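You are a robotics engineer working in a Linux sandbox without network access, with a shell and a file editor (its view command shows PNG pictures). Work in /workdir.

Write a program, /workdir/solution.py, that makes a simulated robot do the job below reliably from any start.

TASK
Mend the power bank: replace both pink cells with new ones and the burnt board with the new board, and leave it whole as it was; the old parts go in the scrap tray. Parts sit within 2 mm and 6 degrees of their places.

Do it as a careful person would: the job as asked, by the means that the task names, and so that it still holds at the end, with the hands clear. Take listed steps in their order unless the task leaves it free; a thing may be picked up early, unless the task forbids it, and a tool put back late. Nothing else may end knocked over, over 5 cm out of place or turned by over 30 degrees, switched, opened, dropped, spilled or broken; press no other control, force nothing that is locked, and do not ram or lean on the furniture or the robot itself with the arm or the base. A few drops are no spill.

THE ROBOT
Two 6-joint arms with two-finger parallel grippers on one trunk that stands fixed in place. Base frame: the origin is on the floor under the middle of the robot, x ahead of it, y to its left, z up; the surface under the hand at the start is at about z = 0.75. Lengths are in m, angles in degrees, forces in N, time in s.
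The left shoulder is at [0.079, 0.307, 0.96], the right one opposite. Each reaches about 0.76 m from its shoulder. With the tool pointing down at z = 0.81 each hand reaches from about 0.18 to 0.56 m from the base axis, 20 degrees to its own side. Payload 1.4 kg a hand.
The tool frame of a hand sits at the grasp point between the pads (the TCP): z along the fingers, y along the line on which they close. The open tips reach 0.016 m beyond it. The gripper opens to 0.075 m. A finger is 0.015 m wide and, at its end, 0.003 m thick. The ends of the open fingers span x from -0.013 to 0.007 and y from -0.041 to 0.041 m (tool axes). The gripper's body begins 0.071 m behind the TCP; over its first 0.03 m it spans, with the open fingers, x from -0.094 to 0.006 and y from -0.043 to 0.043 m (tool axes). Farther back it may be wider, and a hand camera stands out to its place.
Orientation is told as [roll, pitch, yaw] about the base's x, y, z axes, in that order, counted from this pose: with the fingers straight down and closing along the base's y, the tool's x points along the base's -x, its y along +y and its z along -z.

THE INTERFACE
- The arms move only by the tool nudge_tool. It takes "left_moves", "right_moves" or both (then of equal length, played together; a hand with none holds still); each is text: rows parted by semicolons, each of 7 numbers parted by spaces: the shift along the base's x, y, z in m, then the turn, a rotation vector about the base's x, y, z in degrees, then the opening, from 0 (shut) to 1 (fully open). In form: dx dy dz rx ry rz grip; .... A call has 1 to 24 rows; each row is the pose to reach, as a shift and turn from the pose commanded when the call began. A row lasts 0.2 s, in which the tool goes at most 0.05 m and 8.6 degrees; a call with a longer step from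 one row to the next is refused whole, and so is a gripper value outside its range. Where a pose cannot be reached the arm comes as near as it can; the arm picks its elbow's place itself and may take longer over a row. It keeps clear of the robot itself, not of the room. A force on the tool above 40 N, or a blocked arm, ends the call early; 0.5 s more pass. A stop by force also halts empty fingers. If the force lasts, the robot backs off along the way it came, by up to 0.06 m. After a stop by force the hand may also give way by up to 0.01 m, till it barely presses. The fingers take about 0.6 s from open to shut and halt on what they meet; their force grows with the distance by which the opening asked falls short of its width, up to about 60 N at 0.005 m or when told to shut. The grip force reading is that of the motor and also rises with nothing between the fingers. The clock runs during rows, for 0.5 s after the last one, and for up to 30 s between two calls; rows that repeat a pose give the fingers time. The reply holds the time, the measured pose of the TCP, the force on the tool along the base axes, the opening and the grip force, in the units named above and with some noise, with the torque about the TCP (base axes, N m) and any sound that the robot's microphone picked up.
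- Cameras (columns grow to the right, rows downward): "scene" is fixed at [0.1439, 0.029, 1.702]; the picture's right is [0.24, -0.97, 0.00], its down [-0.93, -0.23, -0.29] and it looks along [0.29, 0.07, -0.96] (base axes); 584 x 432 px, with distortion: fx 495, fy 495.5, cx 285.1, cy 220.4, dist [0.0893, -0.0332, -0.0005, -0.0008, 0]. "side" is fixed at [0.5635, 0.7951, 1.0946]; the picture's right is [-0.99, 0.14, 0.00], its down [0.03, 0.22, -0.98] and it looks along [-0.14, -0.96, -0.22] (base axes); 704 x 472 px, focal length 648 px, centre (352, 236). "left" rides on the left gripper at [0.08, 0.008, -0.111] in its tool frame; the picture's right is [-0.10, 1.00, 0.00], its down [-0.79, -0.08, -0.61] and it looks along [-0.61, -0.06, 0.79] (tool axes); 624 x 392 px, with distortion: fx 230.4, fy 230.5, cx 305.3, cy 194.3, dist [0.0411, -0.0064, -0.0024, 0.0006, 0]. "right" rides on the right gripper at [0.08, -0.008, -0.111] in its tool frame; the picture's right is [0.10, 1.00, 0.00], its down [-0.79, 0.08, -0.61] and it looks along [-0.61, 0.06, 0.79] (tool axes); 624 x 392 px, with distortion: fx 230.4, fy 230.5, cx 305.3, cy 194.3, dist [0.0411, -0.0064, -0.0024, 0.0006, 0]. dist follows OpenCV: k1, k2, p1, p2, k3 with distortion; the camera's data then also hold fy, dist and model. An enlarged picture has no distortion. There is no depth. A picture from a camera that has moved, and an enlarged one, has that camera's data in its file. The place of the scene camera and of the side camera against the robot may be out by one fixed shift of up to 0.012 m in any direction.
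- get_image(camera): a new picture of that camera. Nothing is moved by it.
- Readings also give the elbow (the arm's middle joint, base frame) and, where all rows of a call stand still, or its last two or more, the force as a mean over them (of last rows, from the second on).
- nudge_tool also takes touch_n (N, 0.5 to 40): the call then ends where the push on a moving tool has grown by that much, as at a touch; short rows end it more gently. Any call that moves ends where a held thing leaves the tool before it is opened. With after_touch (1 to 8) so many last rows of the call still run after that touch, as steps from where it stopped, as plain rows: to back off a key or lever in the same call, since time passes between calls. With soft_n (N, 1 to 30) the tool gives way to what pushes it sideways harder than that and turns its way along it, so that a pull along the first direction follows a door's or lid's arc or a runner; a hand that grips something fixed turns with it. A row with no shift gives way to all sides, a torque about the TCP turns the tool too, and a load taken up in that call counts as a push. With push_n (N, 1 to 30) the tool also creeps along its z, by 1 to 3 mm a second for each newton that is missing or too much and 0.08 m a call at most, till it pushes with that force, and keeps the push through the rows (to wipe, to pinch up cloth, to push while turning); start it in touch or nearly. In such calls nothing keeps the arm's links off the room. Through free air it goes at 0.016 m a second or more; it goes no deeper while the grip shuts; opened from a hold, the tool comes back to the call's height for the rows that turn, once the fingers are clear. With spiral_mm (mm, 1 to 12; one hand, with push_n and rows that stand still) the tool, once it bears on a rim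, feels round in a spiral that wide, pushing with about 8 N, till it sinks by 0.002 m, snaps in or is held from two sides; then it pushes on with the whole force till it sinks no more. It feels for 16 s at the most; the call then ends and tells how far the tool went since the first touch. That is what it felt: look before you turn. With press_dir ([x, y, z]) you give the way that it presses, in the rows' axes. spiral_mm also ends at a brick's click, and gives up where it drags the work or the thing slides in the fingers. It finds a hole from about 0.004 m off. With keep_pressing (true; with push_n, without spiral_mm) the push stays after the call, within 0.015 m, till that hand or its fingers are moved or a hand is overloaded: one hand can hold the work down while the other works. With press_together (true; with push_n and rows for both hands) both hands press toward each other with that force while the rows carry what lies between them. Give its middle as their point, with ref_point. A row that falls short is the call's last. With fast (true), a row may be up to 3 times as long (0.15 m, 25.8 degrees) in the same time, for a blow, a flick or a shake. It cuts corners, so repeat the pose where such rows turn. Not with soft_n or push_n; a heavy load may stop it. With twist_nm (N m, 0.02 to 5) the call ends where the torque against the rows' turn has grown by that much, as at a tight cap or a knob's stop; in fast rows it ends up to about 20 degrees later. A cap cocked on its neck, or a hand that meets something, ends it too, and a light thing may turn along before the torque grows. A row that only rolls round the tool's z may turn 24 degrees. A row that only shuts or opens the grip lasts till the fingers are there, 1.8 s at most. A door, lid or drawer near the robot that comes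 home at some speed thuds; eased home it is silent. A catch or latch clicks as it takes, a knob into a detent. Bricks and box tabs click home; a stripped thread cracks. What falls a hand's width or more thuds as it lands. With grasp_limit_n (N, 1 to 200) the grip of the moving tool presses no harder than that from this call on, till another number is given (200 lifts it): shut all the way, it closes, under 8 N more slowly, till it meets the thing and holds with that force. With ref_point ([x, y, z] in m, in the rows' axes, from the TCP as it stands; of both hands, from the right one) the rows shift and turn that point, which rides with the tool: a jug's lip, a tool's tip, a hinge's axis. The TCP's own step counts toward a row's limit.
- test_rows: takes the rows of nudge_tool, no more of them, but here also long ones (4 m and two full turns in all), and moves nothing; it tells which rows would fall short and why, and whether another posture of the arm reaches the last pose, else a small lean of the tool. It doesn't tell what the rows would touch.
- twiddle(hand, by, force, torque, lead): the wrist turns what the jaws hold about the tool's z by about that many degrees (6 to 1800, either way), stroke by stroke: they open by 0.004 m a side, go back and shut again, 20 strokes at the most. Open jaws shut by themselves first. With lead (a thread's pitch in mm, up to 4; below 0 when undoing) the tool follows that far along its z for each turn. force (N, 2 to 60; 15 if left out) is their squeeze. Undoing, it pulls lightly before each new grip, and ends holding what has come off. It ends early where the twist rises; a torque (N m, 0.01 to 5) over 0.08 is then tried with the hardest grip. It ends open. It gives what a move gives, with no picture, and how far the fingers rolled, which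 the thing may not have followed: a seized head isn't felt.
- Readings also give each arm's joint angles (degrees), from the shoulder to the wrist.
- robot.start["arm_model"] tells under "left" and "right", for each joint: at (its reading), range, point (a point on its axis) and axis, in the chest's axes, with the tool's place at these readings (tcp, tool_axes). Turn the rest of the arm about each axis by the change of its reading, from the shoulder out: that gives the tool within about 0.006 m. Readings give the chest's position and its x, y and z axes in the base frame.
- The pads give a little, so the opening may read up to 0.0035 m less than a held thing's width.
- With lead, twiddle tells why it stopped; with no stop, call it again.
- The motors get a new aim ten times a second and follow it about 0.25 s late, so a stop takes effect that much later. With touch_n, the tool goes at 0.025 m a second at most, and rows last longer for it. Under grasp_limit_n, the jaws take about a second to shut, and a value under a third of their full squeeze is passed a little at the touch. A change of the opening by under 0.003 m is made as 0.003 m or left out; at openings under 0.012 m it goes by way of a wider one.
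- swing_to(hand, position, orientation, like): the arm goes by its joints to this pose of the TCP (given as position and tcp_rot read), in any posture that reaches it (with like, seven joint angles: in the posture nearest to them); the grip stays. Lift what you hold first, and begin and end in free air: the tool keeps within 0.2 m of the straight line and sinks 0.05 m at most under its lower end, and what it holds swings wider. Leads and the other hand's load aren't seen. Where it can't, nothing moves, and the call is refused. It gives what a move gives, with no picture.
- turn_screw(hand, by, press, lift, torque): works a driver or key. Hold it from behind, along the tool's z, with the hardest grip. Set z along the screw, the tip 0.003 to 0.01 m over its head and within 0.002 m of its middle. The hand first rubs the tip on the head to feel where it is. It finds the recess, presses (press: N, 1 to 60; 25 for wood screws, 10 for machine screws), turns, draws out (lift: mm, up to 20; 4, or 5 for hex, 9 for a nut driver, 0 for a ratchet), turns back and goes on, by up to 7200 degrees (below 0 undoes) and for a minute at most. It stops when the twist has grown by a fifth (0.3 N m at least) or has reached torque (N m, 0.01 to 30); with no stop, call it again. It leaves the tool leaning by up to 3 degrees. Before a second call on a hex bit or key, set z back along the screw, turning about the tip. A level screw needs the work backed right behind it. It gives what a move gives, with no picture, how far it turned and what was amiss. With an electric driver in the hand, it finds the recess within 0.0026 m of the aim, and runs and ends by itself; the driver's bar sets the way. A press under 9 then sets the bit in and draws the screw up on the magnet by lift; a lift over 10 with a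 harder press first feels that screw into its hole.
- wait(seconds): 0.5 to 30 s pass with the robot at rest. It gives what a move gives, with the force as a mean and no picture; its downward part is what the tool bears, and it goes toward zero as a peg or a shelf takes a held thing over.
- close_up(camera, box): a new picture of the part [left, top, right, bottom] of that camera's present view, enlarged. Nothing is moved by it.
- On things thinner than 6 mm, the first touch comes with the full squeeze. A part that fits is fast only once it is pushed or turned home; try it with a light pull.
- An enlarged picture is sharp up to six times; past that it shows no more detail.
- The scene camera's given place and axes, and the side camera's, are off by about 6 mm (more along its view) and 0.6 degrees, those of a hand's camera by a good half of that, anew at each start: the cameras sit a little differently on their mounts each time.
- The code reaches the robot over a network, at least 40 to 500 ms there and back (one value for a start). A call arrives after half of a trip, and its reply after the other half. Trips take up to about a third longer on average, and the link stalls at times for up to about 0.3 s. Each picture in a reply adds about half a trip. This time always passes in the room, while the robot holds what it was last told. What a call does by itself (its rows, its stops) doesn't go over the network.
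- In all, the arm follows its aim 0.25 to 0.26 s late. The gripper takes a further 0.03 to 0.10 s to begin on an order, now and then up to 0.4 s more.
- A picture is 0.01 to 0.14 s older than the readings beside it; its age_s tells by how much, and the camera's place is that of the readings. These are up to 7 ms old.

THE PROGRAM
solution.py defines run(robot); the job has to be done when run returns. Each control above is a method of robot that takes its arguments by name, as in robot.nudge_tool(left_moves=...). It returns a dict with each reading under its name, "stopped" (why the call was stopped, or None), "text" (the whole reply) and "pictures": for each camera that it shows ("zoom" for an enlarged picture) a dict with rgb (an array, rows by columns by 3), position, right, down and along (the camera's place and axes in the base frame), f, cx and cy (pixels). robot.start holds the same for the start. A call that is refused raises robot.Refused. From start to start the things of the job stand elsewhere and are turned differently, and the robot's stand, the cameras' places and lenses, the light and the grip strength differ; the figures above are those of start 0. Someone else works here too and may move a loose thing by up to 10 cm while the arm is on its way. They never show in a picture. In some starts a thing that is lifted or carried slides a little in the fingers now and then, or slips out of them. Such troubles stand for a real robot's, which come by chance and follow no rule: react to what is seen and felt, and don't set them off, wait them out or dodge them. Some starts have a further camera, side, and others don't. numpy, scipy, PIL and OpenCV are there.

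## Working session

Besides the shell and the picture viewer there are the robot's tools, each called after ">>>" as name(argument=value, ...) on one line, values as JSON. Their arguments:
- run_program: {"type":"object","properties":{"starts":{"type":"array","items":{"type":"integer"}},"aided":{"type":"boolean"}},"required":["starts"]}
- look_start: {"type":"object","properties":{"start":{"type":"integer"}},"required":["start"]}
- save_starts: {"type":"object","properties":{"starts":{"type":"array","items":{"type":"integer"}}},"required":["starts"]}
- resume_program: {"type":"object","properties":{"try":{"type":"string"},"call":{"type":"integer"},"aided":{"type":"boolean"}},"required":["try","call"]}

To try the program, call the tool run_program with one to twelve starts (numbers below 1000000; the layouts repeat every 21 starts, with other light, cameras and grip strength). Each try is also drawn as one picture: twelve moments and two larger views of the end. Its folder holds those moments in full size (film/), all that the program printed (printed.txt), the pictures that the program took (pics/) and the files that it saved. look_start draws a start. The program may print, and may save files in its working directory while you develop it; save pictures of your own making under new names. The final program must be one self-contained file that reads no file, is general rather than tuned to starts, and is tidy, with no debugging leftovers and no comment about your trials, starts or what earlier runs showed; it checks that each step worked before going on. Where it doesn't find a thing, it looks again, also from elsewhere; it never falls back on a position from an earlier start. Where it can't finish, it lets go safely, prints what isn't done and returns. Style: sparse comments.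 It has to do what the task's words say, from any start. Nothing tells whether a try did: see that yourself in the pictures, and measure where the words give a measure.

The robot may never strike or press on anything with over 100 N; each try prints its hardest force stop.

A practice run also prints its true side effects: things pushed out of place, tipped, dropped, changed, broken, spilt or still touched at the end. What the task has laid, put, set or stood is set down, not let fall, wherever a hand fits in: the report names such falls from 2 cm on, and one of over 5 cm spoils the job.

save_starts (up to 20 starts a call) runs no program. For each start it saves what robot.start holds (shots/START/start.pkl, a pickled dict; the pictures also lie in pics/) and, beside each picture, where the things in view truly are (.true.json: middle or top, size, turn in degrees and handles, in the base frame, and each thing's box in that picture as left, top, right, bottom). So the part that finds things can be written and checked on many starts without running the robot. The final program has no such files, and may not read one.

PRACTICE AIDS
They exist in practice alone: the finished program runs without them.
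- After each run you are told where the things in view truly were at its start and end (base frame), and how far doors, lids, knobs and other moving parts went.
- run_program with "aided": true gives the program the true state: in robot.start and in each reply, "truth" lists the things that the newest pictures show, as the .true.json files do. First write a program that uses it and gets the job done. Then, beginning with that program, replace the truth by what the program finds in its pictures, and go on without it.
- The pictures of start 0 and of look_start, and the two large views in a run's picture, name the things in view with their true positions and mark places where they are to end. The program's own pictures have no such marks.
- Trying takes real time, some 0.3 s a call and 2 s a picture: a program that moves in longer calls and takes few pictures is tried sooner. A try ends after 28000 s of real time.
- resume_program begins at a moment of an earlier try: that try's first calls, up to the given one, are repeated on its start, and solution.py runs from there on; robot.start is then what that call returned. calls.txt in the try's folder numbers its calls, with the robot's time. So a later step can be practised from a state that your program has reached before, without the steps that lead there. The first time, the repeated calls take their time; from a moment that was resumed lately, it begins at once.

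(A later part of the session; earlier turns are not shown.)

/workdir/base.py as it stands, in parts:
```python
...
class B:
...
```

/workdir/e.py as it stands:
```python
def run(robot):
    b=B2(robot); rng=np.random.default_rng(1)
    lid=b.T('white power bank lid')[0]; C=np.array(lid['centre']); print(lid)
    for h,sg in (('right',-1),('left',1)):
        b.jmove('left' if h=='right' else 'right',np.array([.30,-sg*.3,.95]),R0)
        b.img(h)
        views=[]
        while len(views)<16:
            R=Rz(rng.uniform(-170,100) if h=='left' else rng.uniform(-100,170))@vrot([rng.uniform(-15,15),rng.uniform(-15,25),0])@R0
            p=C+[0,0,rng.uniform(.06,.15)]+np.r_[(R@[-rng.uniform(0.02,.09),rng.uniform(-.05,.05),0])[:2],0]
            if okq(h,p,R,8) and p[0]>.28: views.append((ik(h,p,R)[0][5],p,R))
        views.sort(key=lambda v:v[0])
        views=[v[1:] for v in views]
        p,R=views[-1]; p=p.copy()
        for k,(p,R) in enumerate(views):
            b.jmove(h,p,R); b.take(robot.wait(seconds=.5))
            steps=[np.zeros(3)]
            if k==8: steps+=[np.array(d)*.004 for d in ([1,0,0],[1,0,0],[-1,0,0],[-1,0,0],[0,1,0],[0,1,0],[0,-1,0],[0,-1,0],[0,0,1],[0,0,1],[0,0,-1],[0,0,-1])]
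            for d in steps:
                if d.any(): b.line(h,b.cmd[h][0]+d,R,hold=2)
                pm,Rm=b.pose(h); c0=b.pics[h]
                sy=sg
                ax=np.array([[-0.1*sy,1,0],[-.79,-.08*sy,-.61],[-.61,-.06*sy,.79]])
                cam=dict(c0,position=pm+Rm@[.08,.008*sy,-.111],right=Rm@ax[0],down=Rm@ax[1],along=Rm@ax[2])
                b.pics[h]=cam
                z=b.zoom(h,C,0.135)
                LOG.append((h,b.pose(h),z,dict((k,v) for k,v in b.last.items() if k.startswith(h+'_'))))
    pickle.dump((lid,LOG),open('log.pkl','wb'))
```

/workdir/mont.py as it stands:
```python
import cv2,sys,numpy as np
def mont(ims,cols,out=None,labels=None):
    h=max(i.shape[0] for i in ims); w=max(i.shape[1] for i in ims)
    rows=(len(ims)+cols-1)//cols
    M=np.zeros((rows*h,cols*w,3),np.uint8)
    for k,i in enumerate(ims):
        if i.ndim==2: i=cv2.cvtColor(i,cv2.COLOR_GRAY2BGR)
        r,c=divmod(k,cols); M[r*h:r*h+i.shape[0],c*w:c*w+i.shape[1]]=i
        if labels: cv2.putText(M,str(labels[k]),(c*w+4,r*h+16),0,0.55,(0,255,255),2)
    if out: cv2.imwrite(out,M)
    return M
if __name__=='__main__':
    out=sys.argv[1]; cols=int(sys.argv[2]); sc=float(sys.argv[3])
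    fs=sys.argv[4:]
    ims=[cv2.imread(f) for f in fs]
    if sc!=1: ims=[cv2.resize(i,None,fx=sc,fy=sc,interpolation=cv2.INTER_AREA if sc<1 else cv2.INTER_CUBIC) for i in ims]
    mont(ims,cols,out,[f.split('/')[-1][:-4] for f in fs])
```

>>> run_program(starts=[9,18], aided=true)

```text
start 9: the program ran to its end; ended at 137 s after 149 calls; force stops 0; side effects: none; picture: runs/012_start9/film.png
truly, at the start (base frame, m): power bank case middle [0.412, -0.057, 0.763], turned -92.0 degrees; new board middle [0.439, 0.094, 0.766], turned -70.0 degrees; new green cell middle [0.559, -0.13, 0.759], turned 34.0 degrees; new green cell middle [0.282, 0.107, 0.759], turned -116.0 degrees; white power bank lid middle [0.412, -0.043, 0.768], turned -92.0 degrees; burnt board middle [0.413, -0.006, 0.763], turned -92.0 degrees; scrap tray top [0.405, -0.215, 0.754], turned -90.0 degrees; red scrap tray middle [0.405, -0.215, 0.765], turned -90.0 degrees; white spares tray middle [0.414, 0.128, 0.756], turned -70.0 degrees; large water bottle middle [0.638, -0.371, 0.907], turned -50.0 degrees; blue bottle cap middle [0.638, -0.371, 1.061], turned -50.0 degrees; warmer switch middle [0.587, 0.064, 0.783], slid to -0.0 (shut 0.0, open 0.016)
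truly, at the end (base frame, m): power bank case middle [0.412, -0.057, 0.763], turned -92.0 degrees; new board middle [0.439, 0.094, 0.766], turned -70.0 degrees; new green cell middle [0.559, -0.13, 0.759], turned 34.0 degrees; new green cell middle [0.282, 0.107, 0.759], turned -116.0 degrees; white power bank lid middle [0.412, -0.043, 0.768], turned -92.0 degrees; burnt board middle [0.413, -0.006, 0.763], turned -92.0 degrees; scrap tray top [0.405, -0.215, 0.754], turned -90.0 degrees; white spares tray middle [0.414, 0.128, 0.756], turned -70.0 degrees; warmer switch middle [0.587, 0.064, 0.783], slid to -0.0 (shut 0.0, open 0.016); red scrap tray middle [0.405, -0.215, 0.765], turned -90.0 degrees; screen warmer middle [0.67, 0.13, 0.785], turned -90.0 degrees; large water bottle middle [0.638, -0.371, 0.907], turned -50.0 degrees; blue opening pick middle [0.589, 0.285, 0.75], turned -81.0 degrees; blue bottle cap middle [0.638, -0.371, 1.061], turned -50.0 degrees; white glue spreader middle [0.75, -0.111, 0.753], turned -82.0 degrees; blue opening pick middle [0.629, 0.286, 0.75], turned -100.0 degrees
truly, parts that move: warmer switch slides from 0 (shut) to 16 (open) mm: -0 at the start, -0 to -0 on the way, -0 at the end
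{'name': 'white power bank lid', 'centre': [0.412, -0.043, 0.768], 'size': [0.104, 0.058, 0.018], 'yaw': -92.0, 'tilt': 0, 'foot_top_z': [0.759, 0.777]}

start 18: the program ran to its end; ended at 149 s after 148 calls; force stops 0; side effects: none; picture: runs/012_start18/film.png
truly, at the start (base frame, m): power bank case middle [0.378, 0.004, 0.763], turned -54.0 degrees; new board middle [0.367, 0.125, 0.766], turned -90.0 degrees; new green cell middle [0.464, 0.232, 0.759], turned -93.0 degrees; new green cell middle [0.276, 0.294, 0.759], turned -132.0 degrees; white power bank lid middle [0.37, 0.016, 0.768], turned -54.0 degrees; burnt board middle [0.348, 0.046, 0.763], turned -54.0 degrees; scrap tray top [0.355, -0.165, 0.754], turned -90.0 degrees; white spares tray middle [0.355, 0.165, 0.756], turned -90.0 degrees; red scrap tray middle [0.355, -0.165, 0.765], turned -90.0 degrees; warmer switch middle [0.537, 0.114, 0.783], slid to -0.0 (shut 0.0, open 0.016); blue bottle cap middle [0.588, -0.321, 1.061], turned -50.0 degrees; large water bottle middle [0.588, -0.321, 0.907], turned -50.0 degrees; screen warmer middle [0.62, 0.18, 0.785], turned -90.0 degrees; blue opening pick middle [0.539, 0.335, 0.75], turned -81.0 degrees; blue opening pick middle [0.579, 0.336, 0.75], turned -100.0 degrees; clear beaker middle [0.545, 0.455, 0.853], turned -90.0 degrees
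truly, at the end (base frame, m): power bank case middle [0.378, 0.004, 0.763], turned -54.0 degrees; new board middle [0.367, 0.125, 0.766], turned -90.0 degrees; new green cell middle [0.464, 0.232, 0.759], turned -93.0 degrees; new green cell middle [0.276, 0.294, 0.759], turned -132.0 degrees; white power bank lid middle [0.37, 0.016, 0.768], turned -54.0 degrees; burnt board middle [0.348, 0.046, 0.763], turned -54.0 degrees; scrap tray top [0.355, -0.165, 0.754], turned -90.0 degrees; warmer switch middle [0.537, 0.114, 0.783], slid to -0.0 (shut 0.0, open 0.016); white spares tray middle [0.355, 0.165, 0.756], turned -90.0 degrees; red scrap tray middle [0.355, -0.165, 0.765], turned -90.0 degrees; screen warmer middle [0.62, 0.18, 0.785], turned -90.0 degrees; large water bottle middle [0.588, -0.321, 0.907], turned -50.0 degrees; blue bottle cap middle [0.588, -0.321, 1.061], turned -50.0 degrees; blue opening pick middle [0.539, 0.335, 0.75], turned -81.0 degrees; blue opening pick middle [0.579, 0.336, 0.75], turned -100.0 degrees; blue opening pick middle [0.619, 0.336, 0.75], turned -95.0 degrees
truly, parts that move: warmer switch slides from 0 (shut) to 16 (open) mm: -0 at the start, -0 to -0 on the way, -0 at the end
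{'name': 'white power bank lid', 'centre': [0.37, 0.016, 0.768], 'size': [0.104, 0.058, 0.018], 'yaw': -54.0, 'tilt': 0, 'foot_top_z': [0.759, 0.777]}
```

```bash
cd /workdir; ls runs; python3 mont.py v/a.png 6 0.5 $(ls runs/012_start9/pics/*zoom.png | awk 'NR%2==1' | head -30)
```

```text
002_start0
003_start0
004_start0
005_start9
006_start9
007_start9
008_start9
009_start10
010_start10
011_start9
012_start18
012_start9
```

View /workdir/v/a.png

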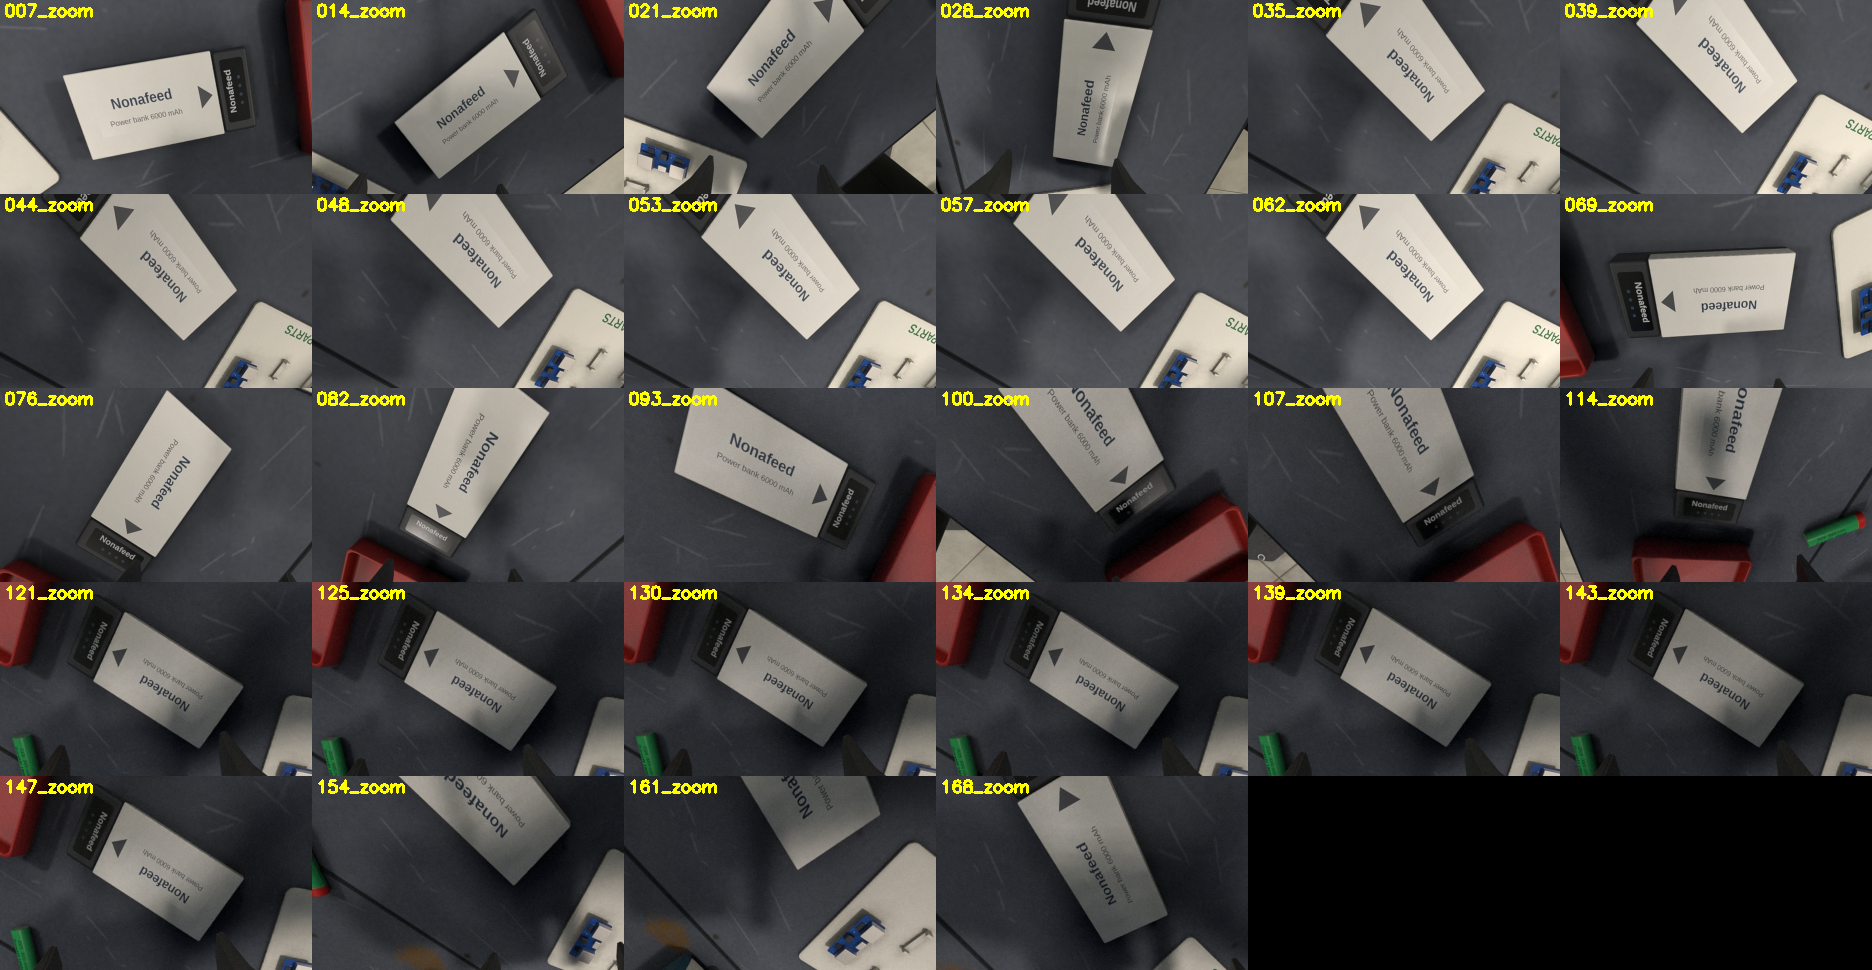

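```bash
cd /workdir; mkdir -p src; cat > src/a_geom.py <<'EOF'
"""Mend the power bank: open it, swap both cells and the board, and close it again."""
import itertools
import math

import cv2
import numpy as np
from scipy.spatial import ConvexHull
from scipy.spatial.transform import Rotation

MM = 1e-3
DEG = math.pi / 180
HANDS = ("left", "right")
SIDE = {"left": 1, "right": -1}
UP = np.array([0.0, 0.0, 1.0])


class Trouble(Exception):
    """A step did not work out."""


# ---------------------------------------------------------------- poses

def rot(vector):
    return cv2.Rodrigues(np.asarray(vector, float).reshape(3, 1))[0]


def rotvec(R):
    return Rotation.from_matrix(R[:3, :3]).as_rotvec()


def pose(p=(0, 0, 0), R=None):
    T = np.eye(4)
    T[:3, 3] = p
    if R is not None:
        T[:3, :3] = R[:3, :3]
    return T


def turn(axis, degrees):
    c, s = math.cos(degrees * DEG), math.sin(degrees * DEG)
    i, j = (axis + 1) % 3, (axis + 2) % 3
    T = np.eye(4)
    T[i, i], T[i, j], T[j, i], T[j, j] = c, -s, s, c
    return T


def flat(x, y, z, yaw):
    return pose((x, y, z), turn(2, yaw))


def inv(T):
    return pose(-T[:3, :3].T @ T[:3, 3], T[:3, :3].T)


def apply(T, P):
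    return np.asarray(P, float) @ T[:3, :3].T + T[:3, 3]


def shifted(T, d):
    return pose(T[:3, 3] + d, T)


def nudged(T, step):
    return pose(T[:3, 3] + step[:3], rot(step[3:]) @ T[:3, :3])


def gap(A, B):
    """Shift and turn, in outer axes, that take B to A."""
    return np.r_[A[:3, 3] - B[:3, 3], rotvec(A[:3, :3] @ B[:3, :3].T)]


def yaw_of(T):
    return math.atan2(T[1, 0], T[0, 0]) / DEG


def tilt_of(T):
    return math.acos(min(1.0, max(-1.0, T[2, 2]))) / DEG


def wrap(degrees):
    return (degrees + 180) % 360 - 180


def norm(v):
    return float(np.linalg.norm(v))


def unit(v):
    v = np.asarray(v, float)
    return v / np.maximum(np.linalg.norm(v, axis=-1, keepdims=True), 1e-12)


class Solid:
    """A convex body, as corners and half-spaces."""

    def __init__(self, corners, planes=None):
        self.corners = np.asarray(corners, float)
        if planes is None:
            planes = np.unique(ConvexHull(self.corners).equations.round(6), axis=0)
        self.planes = planes

    def at(self, T, grow=0.0):
        n = self.planes[:, :3] @ T[:3, :3].T
        return Solid(apply(T, self.corners), np.c_[n, self.planes[:, 3] - n @ T[:3, 3] - grow])

    def distance(self, P):
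        return (P @ self.planes[:, :3].T + self.planes[:, 3]).max(axis=-1)

    def hides(self, eye, P, slack=0.4 * MM):
        ray = P - eye
        start = self.planes[:, :3] @ eye + self.planes[:, 3]
        rate = ray @ self.planes[:, :3].T
        rate[np.abs(rate) < 1e-12] = 1e-12
        t = -start / rate
        enter = np.where(rate < 0, t, 0).max(axis=1)
        leave = np.where(rate > 0, t, 1).min(axis=1)
        return (np.minimum(leave, 1) - enter) * np.linalg.norm(ray, axis=1) > slack


def block(x, y, z):
    """A box from its spans in mm."""
    return Solid(np.array(list(itertools.product(x, y, z))) * MM)


def rod(x, radius):
    a = np.arange(12) * math.pi / 6
    return Solid(np.array([(e, radius * math.cos(t), radius * math.sin(t)) for e in x for t in a]) * MM)
EOF
cat > src/c_vision.py <<'EOF'


# ---------------------------------------------------------------- fitting shapes to pictures

class View:
    """A picture and the pose of its camera (x right, y down, z along)."""

    def __init__(self, picture, T=None):
        self.rgb = np.asarray(picture["rgb"]).astype(np.float32)
        self.T = camera_pose(picture) if T is None else T
        self.f = np.array([picture["f"], picture.get("fy", picture["f"])], float)
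        self.c = np.array([picture["cx"], picture["cy"]], float) - PIXEL_CENTRE
        self.dist = picture.get("dist")
        self.size = np.array(self.rgb.shape[1::-1])
        self.smooth = {}

    @property
    def eye(self):
        return self.T[:3, 3]

    def project(self, P):
        Q = (np.asarray(P, float) - self.eye) @ self.T[:3, :3]
        u = Q[..., :2] / np.maximum(Q[..., 2:], 1e-3)
        if self.dist is not None:
            k1, k2, p1, p2 = self.dist[:4]
            x, y = u[..., 0], u[..., 1]
            r = x * x + y * y
            s = 1 + k1 * np.minimum(r, 3) + k2 * np.minimum(r, 3) ** 2
            u = np.stack([x * s + 2 * p1 * x * y + p2 * (r + 2 * x * x),
                          y * s + p1 * (r + 2 * y * y) + 2 * p2 * x * y], -1)
        return u * self.f + self.c

    def inside(self, u, margin=0):
        return np.all((u >= margin) & (u <= self.size - 1 - margin), axis=-1)

    def sample(self, u, blur=0.0):
        if blur not in self.smooth:
            self.smooth[blur] = cv2.GaussianBlur(self.rgb, (0, 0), blur) if blur else self.rgb
        grid = np.clip(u, -1, 4000).reshape(len(u), -1, 2).astype(np.float32)
        out = cv2.remap(self.smooth[blur], grid, None, cv2.INTER_LINEAR, borderMode=cv2.BORDER_REPLICATE)
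        return out.reshape(u.shape[:-1] + (3,))


def camera_pose(picture):
    u, _, vt = np.linalg.svd(np.c_[picture["right"], picture["down"], picture["along"]])
    return pose(picture["position"], u @ vt)


PIXEL_CENTRE = 0.0


def edge(a, b, out, colour, step=2.0, weight=1.0):
    """Rows of point, tangent, outward side, colour contrast and weight along a line given in mm."""
    a, b = np.array(a, float), np.array(b, float)
    length = norm(b - a)
    n = max(1, int(length / step))
    t = (np.arange(n)[:, None] + 0.5) / n
    t = 0.5 + (t - 0.5) * max(0.0, 1 - 1.0 / length)
    return np.c_[(a + t * (b - a)) * MM, np.tile(np.r_[unit(b - a), unit(out), colour, weight], (n, 1))]


class Box:
    """The outline of a box; faces names those whose edges count."""

    def __init__(self, x, y, z, colour, step=2.0, weight=1.0, upright=True, bottom=True):
        self.span = np.array([x, y, z], float)
        self.edges = []
        for along in range(3 if upright else 2):
            i, j = [k for k in range(3) if k != along]
            for si, sj in itertools.product((0, 1), repeat=2):
                if along < 2 and sj == 0 and not bottom:
                    continue
                a, b, out = np.zeros(3), np.zeros(3), np.zeros(3)
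                a[along], b[along] = self.span[along]
                a[i] = b[i] = self.span[i, si]
                a[j] = b[j] = self.span[j, sj]
                out[i], out[j] = 2 * si - 1, 2 * sj - 1
                self.edges.append((i, si, j, sj, edge(a, b, out, colour, step, weight)))

    def rows(self, eye):
        seen = np.c_[eye / MM < self.span[:, 0], eye / MM > self.span[:, 1]]
        return [rows for i, si, j, sj, rows in self.edges if seen[i, si] != seen[j, sj]]


class Marks:
    """Lines that lie where they are from whatever side they are seen."""

    def __init__(self, *lines):
        self.lines = list(lines)

    def rows(self, eye):
        return self.lines


def patch(points, z, colour, step=2.0, weight=1.0):
    P = np.c_[np.array(points, float), np.full(len(points), z)]
    lines = []
    for a, b in zip(P, np.roll(P, -1, 0)):
        out = np.cross(b - a, UP)
        lines.append(edge(a, b, out * np.sign(out @ (a - P.mean(0))), colour, step, weight))
    return Marks(*lines)


class Shape:
    def __init__(self, parts, solids):
        self.parts, self.solids = parts, solids

    def outline(self, view, T, hidden_by=()):
        eye = apply(inv(T), view.eye)
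        rows = np.vstack([r for part in self.parts for r in part.rows(eye)])
        keep = np.ones(len(rows), bool)
        for solid in self.solids:
            keep &= ~solid.hides(eye, rows[:, :3] + 0.2 * MM * rows[:, 6:9], 0.8 * MM)
        P = apply(T, rows[:, :3])
        for solid in hidden_by:
            keep &= ~solid.hides(view.eye, P)
        return rows[keep & view.inside(view.project(P), 4)]

    def at(self, T, grow=0.0):
        return [solid.at(T, grow) for solid in self.solids]


def edge_normals(view, T, rows):
    P = apply(T, rows[:, :3])
    u = view.project(P)
    along = unit(view.project(P + 1e-4 * rows[:, 3:6] @ T[:3, :3].T) - u)
    n = np.c_[-along[:, 1], along[:, 0]]
    out = view.project(P + 1e-4 * rows[:, 6:9] @ T[:3, :3].T) - u
    return u, along, n * np.where((n * out).sum(1) < 0, -1, 1)[:, None]


def pixel_motion(view, T, rows):
    """How each point moves in the picture for a small shift and turn of the shape."""
    P = apply(T, rows[:, :3])
    u = view.project(P)
    D = np.stack([(view.project(P + 1e-5 * e) - u) / 1e-5 for e in np.eye(3)], -1)
    return np.concatenate([D, np.cross((P - T[:3, 3])[:, None], D)], -1)


def contrast(inner, outer, rows):
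    """Relative step in the wanted colour from outside to inside; weight below 0 takes either sign."""
    shape = (len(rows),) + (1,) * (inner.ndim - 2)
    step = ((inner - outer) * rows[:, 9:12].reshape(shape + (3,))).sum(-1)
    step = np.where(rows[:, 12].reshape(shape) < 0, np.abs(step), step)
    return step, step / ((inner + outer).mean(-1) / 2 + 25)


def search(view, shape, T, hidden_by, reach, swing):
    """The level shift and turn of the shape at which its outline matches best."""
    rows = shape.outline(view, T, hidden_by)
    if len(rows) < 8:
        return T
    rows = rows[::max(1, len(rows) // 130)]
    u, _, n = edge_normals(view, T, rows)
    J = pixel_motion(view, T, rows)
    scale = np.median(np.linalg.norm(J[:, :, :2], axis=1).max(axis=1))
    step = max(1.2 / scale, reach / 12)
    arm = max(np.linalg.norm(rows[:, :2], axis=1).max(), 0.01)
    shifts = np.arange(-round(reach / step), round(reach / step) + 1) * step
    count = min(8, round(swing * DEG * arm / step / 1.2))
    turns = np.linspace(-swing, swing, 2 * count + 1) * DEG if count else np.zeros(1)
    grid = np.array([(x, y, 0, 0, 0, a) for x in shifts for y in shifts for a in turns])
    at = u[:, None] + np.einsum("nij,gj->ngi", J, grid)
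    width = round(max(1.2, 0.7 * step * scale), 1)
    _, c = contrast(view.sample(at - width * n[:, None], width * 0.7),
                    view.sample(at + width * n[:, None], width * 0.7), rows)
    score = np.abs(rows[:, 12]) @ (c / (np.abs(c) + 0.25)) / np.abs(rows[:, 12]).sum()
    score -= 0.01 * ((grid[:, :2] / reach) ** 2).sum(1)
    return nudged(T, grid[np.argmax(score)])


def find_edges(view, T, rows, reach):
    """For each outline point: its normal, the pixel where the edge is, and how clear it is."""
    u, along, n = edge_normals(view, T, rows)
    s = np.arange(-reach - 2, reach + 2.1, 0.5)
    t = np.linspace(-2, 2, 5)
    at = u[:, None, None] + s[None, :, None, None] * n[:, None, None] + t[None, None, :, None] * along[:, None, None]
    profile = view.sample(at, 0.7).mean(2)
    step, c = contrast(profile[:, :-4], profile[:, 4:], rows)
    s = s[2:-2]
    peak = np.zeros_like(step, bool)
    peak[:, 1:-1] = (step[:, 1:-1] >= step[:, :-2]) & (step[:, 1:-1] > step[:, 2:]) & (step[:, 1:-1] > 0)
    merit = np.where(peak, np.sqrt(np.abs(c)) * np.exp(-0.5 * (s / reach) ** 2), 0)
    k = np.clip(merit.argmax(1), 1, len(s) - 2)
    i = np.arange(len(rows))
    a, b, d = step[i, k - 1], step[i, k], step[i, k + 1]
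    offset = s[k] + 0.5 * np.clip((a - d) / np.minimum(2 * (a - 2 * b + d), -1e-6), -0.5, 0.5)
    clear = np.where(merit[i, k] > 0, np.clip((c[i, k] - 0.025) / 0.12, 0, 1), 0)
    return n, u + offset[:, None] * n, clear


class Fit:
    def __init__(self, T, info=None, share=0.0, count=0):
        self.T, self.share, self.count = T, share, count
        self.info = np.zeros((6, 6)) if info is None else info


def spread(shift, height, tilt, yaw):
    """Information matrix of a pose known within these mm and degrees."""
    return np.diag(1 / np.array([shift * MM, shift * MM, height * MM, tilt * DEG, tilt * DEG, yaw * DEG]) ** 2)


def fit(view, shape, T, prior, hidden_by=(), reach=0.0, swing=0.0, rounds=(7, 4, 2.5, 2.5), anchor=None):
    """Refine the pose T of a shape against the edges in the picture."""
    anchor = T if anchor is None else anchor
    if reach:
        T = search(view, shape, T, hidden_by, reach, swing)
    result = Fit(T)
    for width in rounds:
        rows = shape.outline(view, T, hidden_by)
        if len(rows) < 8:
            return Fit(T)
        n, found, clear = find_edges(view, T, rows, width)
        J = np.einsum("ni,nij->nj", n, pixel_motion(view, T, rows))
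        base = clear * np.abs(rows[:, 12]) / (0.8 + 0.1 * width) ** 2
        for tolerance in (width * 0.7, width * 0.45, width * 0.3, width * 0.3):
            miss = (n * (found - view.project(apply(T, rows[:, :3])))).sum(1)
            w = base / (1 + (miss / tolerance) ** 2) ** 2
            info = (J * w[:, None]).T @ J
            T = nudged(T, np.linalg.solve(info + prior, J.T @ (w * miss) + prior @ gap(anchor, T)))
        good = (np.abs(miss) < 1.3) & (clear > 0.3)
        result = Fit(T, info, float(np.abs(rows[good, 12]).sum() / np.abs(rows[:, 12]).sum()), int(good.sum()))
    return result
EOF
cat > dev.py <<'EOF'
import sys,glob,os,json,pickle
def load(*names):
    g={}
    src=''.join(open(f).read() for f in sorted(glob.glob('/workdir/src/*.py')) if not names or os.path.basename(f)[0] in names)
    exec(compile(src,'sol','exec'),g); return g
import numpy as np, cv2
np.set_printoptions(precision=2,suppress=True,linewidth=170)
from mont import mont
def readpic(f):
    p=json.load(open(f[:-4]+'.json')); p={k:(np.array(v) if isinstance(v,list) else v) for k,v in p.items()}
    p['rgb']=cv2.imread(f)[:,:,::-1].copy(); return p
def draw(G,view,items,sc=2,gam=1):
    im=np.clip(view.rgb[:,:,::-1],0,255); im=(255*(im/255)**gam).astype(np.uint8)
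    im=cv2.resize(im,None,fx=sc,fy=sc,interpolation=cv2.INTER_CUBIC)
    for shape,T,hid in items:
        rows=shape.outline(view,T,hid)
        if not len(rows): continue
        n,found,clear=G['find_edges'](view,T,rows,2.5)
        u=view.project(G['apply'](T,rows[:,:3])); miss=np.abs((n*(found-u)).sum(1))
        for a,m,c in zip(u,miss,clear):
            cv2.circle(im,tuple(np.round(((a+.5)*sc-.5)*8).astype(int)),8,(0,255,0) if m<1.3 and c>.3 else (255,0,255),-1,cv2.LINE_AA,3)
    return im
EOF
cat > t2.py <<'EOF'
from dev import *
G=load('a','c'); globals().update(G)
W=(1/3,)*3
LID=Shape([Box((-52,52),(-29,29),(-9,9),W,upright=False)],[])
ims=[]
for run in ('012_start9','012_start18'):
    lid,L=pickle.load(open(f'runs/{run}/log.pkl','rb'))
    T0=flat(*lid['centre'],lid['yaw']); out=[]
    for h,(p,R),z,rd in L:
        v=View(z)
        f=fit(v,LID,T0,spread(20,20,5,5),reach=.025,swing=6,rounds=(14,10,7,4,2.5,2.5))
        s=np.sqrt(np.diag(np.linalg.inv(f.info+np.eye(6)*1e-3)))
        print(h[0],gap(f.T,T0)*[1e3,1e3,1e3,57.3,57.3,57.3],'%.2f'%f.share,f.count,s*[1e3,1e3,1e3,57.3,57.3,57.3]) if run=='012_start9' and len(out)<34 else 0
        out.append((h,pose(p,R),v.T,f.T,f.info,f.share,f.count,rd))
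        ims.append(draw(G,v,[(LID,f.T,())],1))
    pickle.dump((T0,out),open(f'fits_{run}.pkl','wb'))
mont([cv2.resize(i,None,fx=.6,fy=.6,interpolation=cv2.INTER_AREA) for i in ims[::6]],5,'v/a.png')
EOF
time python3 t2.py
```

```text
r [-7.09  7.35 -5.79  2.09  0.78 -1.6 ] 1.00 162 [0.09 0.06 0.23 0.57 0.77 0.08]
r [-7.47  7.61 -5.62  2.33  0.74 -1.7 ] 1.00 143 [0.06 0.06 0.23 0.42 0.56 0.08]
r [-8.94  8.72 -8.03  1.69  0.07 -1.75] 1.00 162 [0.09 0.06 0.3  0.41 0.52 0.09]
r [-4.64  9.93 -6.83  2.53  0.09 -1.68] 1.00 162 [0.07 0.07 0.17 0.56 0.68 0.08]
r [-7.16  8.56 -6.92  1.68  0.49 -1.86] 1.00 127 [0.09 0.1  0.18 0.58 0.92 0.09]
r [-0.73 13.94 -3.01  2.1   0.03 -1.84] 1.00 130 [0.1  0.32 0.3  0.52 0.61 0.17]
r [-1.91 12.64 -5.17  2.3  -0.41 -1.54] 0.98 158 [0.06 0.05 0.19 0.28 0.65 0.08]
r [-2.91 13.92 -5.91  2.31 -0.32 -1.55] 1.00 120 [0.09 0.17 0.3  0.65 0.9  0.11]
r [ 4.12 14.12 -3.73 -0.7  -0.98 -2.01] 1.00 130 [0.09 0.13 0.32 0.63 0.66 0.16]
r [ 4.11 13.26 -3.12  0.76 -0.38 -1.81] 0.94 116 [0.09 0.35 0.38 0.91 0.66 0.16]
r [ 4.61 12.97 -2.64  1.57 -0.06 -1.72] 1.00 119 [0.07 0.16 0.33 0.8  0.59 0.14]
r [ 4.36 14.47 -3.4  -0.91 -0.74 -1.89] 1.00 133 [0.09 0.11 0.32 0.57 0.64 0.15]
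r [ 3.86 15.38 -3.44 -1.05 -0.89 -1.88] 1.00 137 [0.09 0.1  0.31 0.52 0.64 0.15]
r [ 2.86 16.29 -3.41 -1.33 -0.96 -1.86] 1.00 125 [0.09 0.16 0.37 0.75 0.62 0.18]
r [ 2.75 14.7  -2.94  1.62 -0.05 -1.49] 0.94 114 [0.09 0.29 0.38 0.84 0.63 0.15]
r [ 3.92 14.1  -3.46 -0.02 -0.99 -1.81] 1.00 130 [0.09 0.13 0.3  0.66 0.69 0.14]
r [ 4.22 13.7  -3.62 -0.41 -1.07 -1.93] 1.00 135 [0.09 0.11 0.3  0.58 0.69 0.14]
r [ 4.36 13.75 -3.65 -0.58 -1.03 -1.98] 1.00 132 [0.09 0.12 0.32 0.64 0.67 0.15]
r [ 4.45 14.24 -3.71 -1.01 -1.08 -2.05] 1.00 125 [0.09 0.17 0.37 0.8  0.66 0.18]
r [ 4.36 14.15 -3.64 -0.65 -1.05 -1.96] 1.00 131 [0.09 0.13 0.32 0.65 0.67 0.15]
r [ 4.39 13.96 -3.43 -0.57 -1.06 -1.97] 1.00 136 [0.09 0.1  0.3  0.57 0.67 0.14]
r [ 7.84  7.49 -1.87  1.33 -0.94 -1.84] 1.00 76 [0.6  0.7  2.42 7.12 3.73 2.11]
r [ 5.77  4.85 -2.48  2.25 -0.   -1.7 ] 1.00 162 [0.09 0.06 0.19 0.39 0.69 0.13]
r [ 4.31  2.08 -2.08  1.73 -0.16 -1.77] 1.00 162 [0.08 0.07 0.26 0.38 0.5  0.07]
r [ 1.52  4.34 -2.28  1.12  0.07 -1.53] 1.00 162 [0.09 0.05 0.23 0.55 0.77 0.07]
r [ 3.28  1.88 -1.56  1.31 -0.37 -1.67] 1.00 111 [0.16 0.2  0.6  0.8  1.21 0.17]
r [-0.8   0.28 -2.54  0.54 -0.19 -1.81] 1.00 134 [0.07 0.07 0.24 0.35 0.64 0.09]
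r [ 1.32 -0.6  -1.67  1.44 -0.3  -1.99] 1.00 105 [0.11 0.2  0.41 0.68 0.77 0.12]
l [ 2.72 10.6  -1.35  1.49  1.53 -0.73] 1.00 149 [0.08 0.05 0.19 0.61 0.8  0.07]
l [ 1.61 10.53 -1.47  0.24  1.28 -0.21] 1.00 84 [0.76 0.49 4.34 6.   2.46 1.22]
l [ 2.47 10.77 -0.14  1.39  1.55 -0.39] 1.00 106 [0.07 0.22 0.45 0.89 0.58 0.14]
l [ 1.24  9.45 -1.56  1.39  1.34 -0.64] 1.00 111 [0.07 0.25 0.39 0.85 0.6  0.13]
l [ 2.42  9.52  0.97  1.45  1.32 -0.74] 1.00 108 [0.09 0.23 0.51 0.81 0.69 0.08]
l [ 3.56 11.83  1.18  1.3   1.25 -0.45] 1.00 94 [0.1  0.22 0.73 1.29 0.82 0.12]
real	0m9.587s
user	0m13.474s
sys	0m0.640s
```

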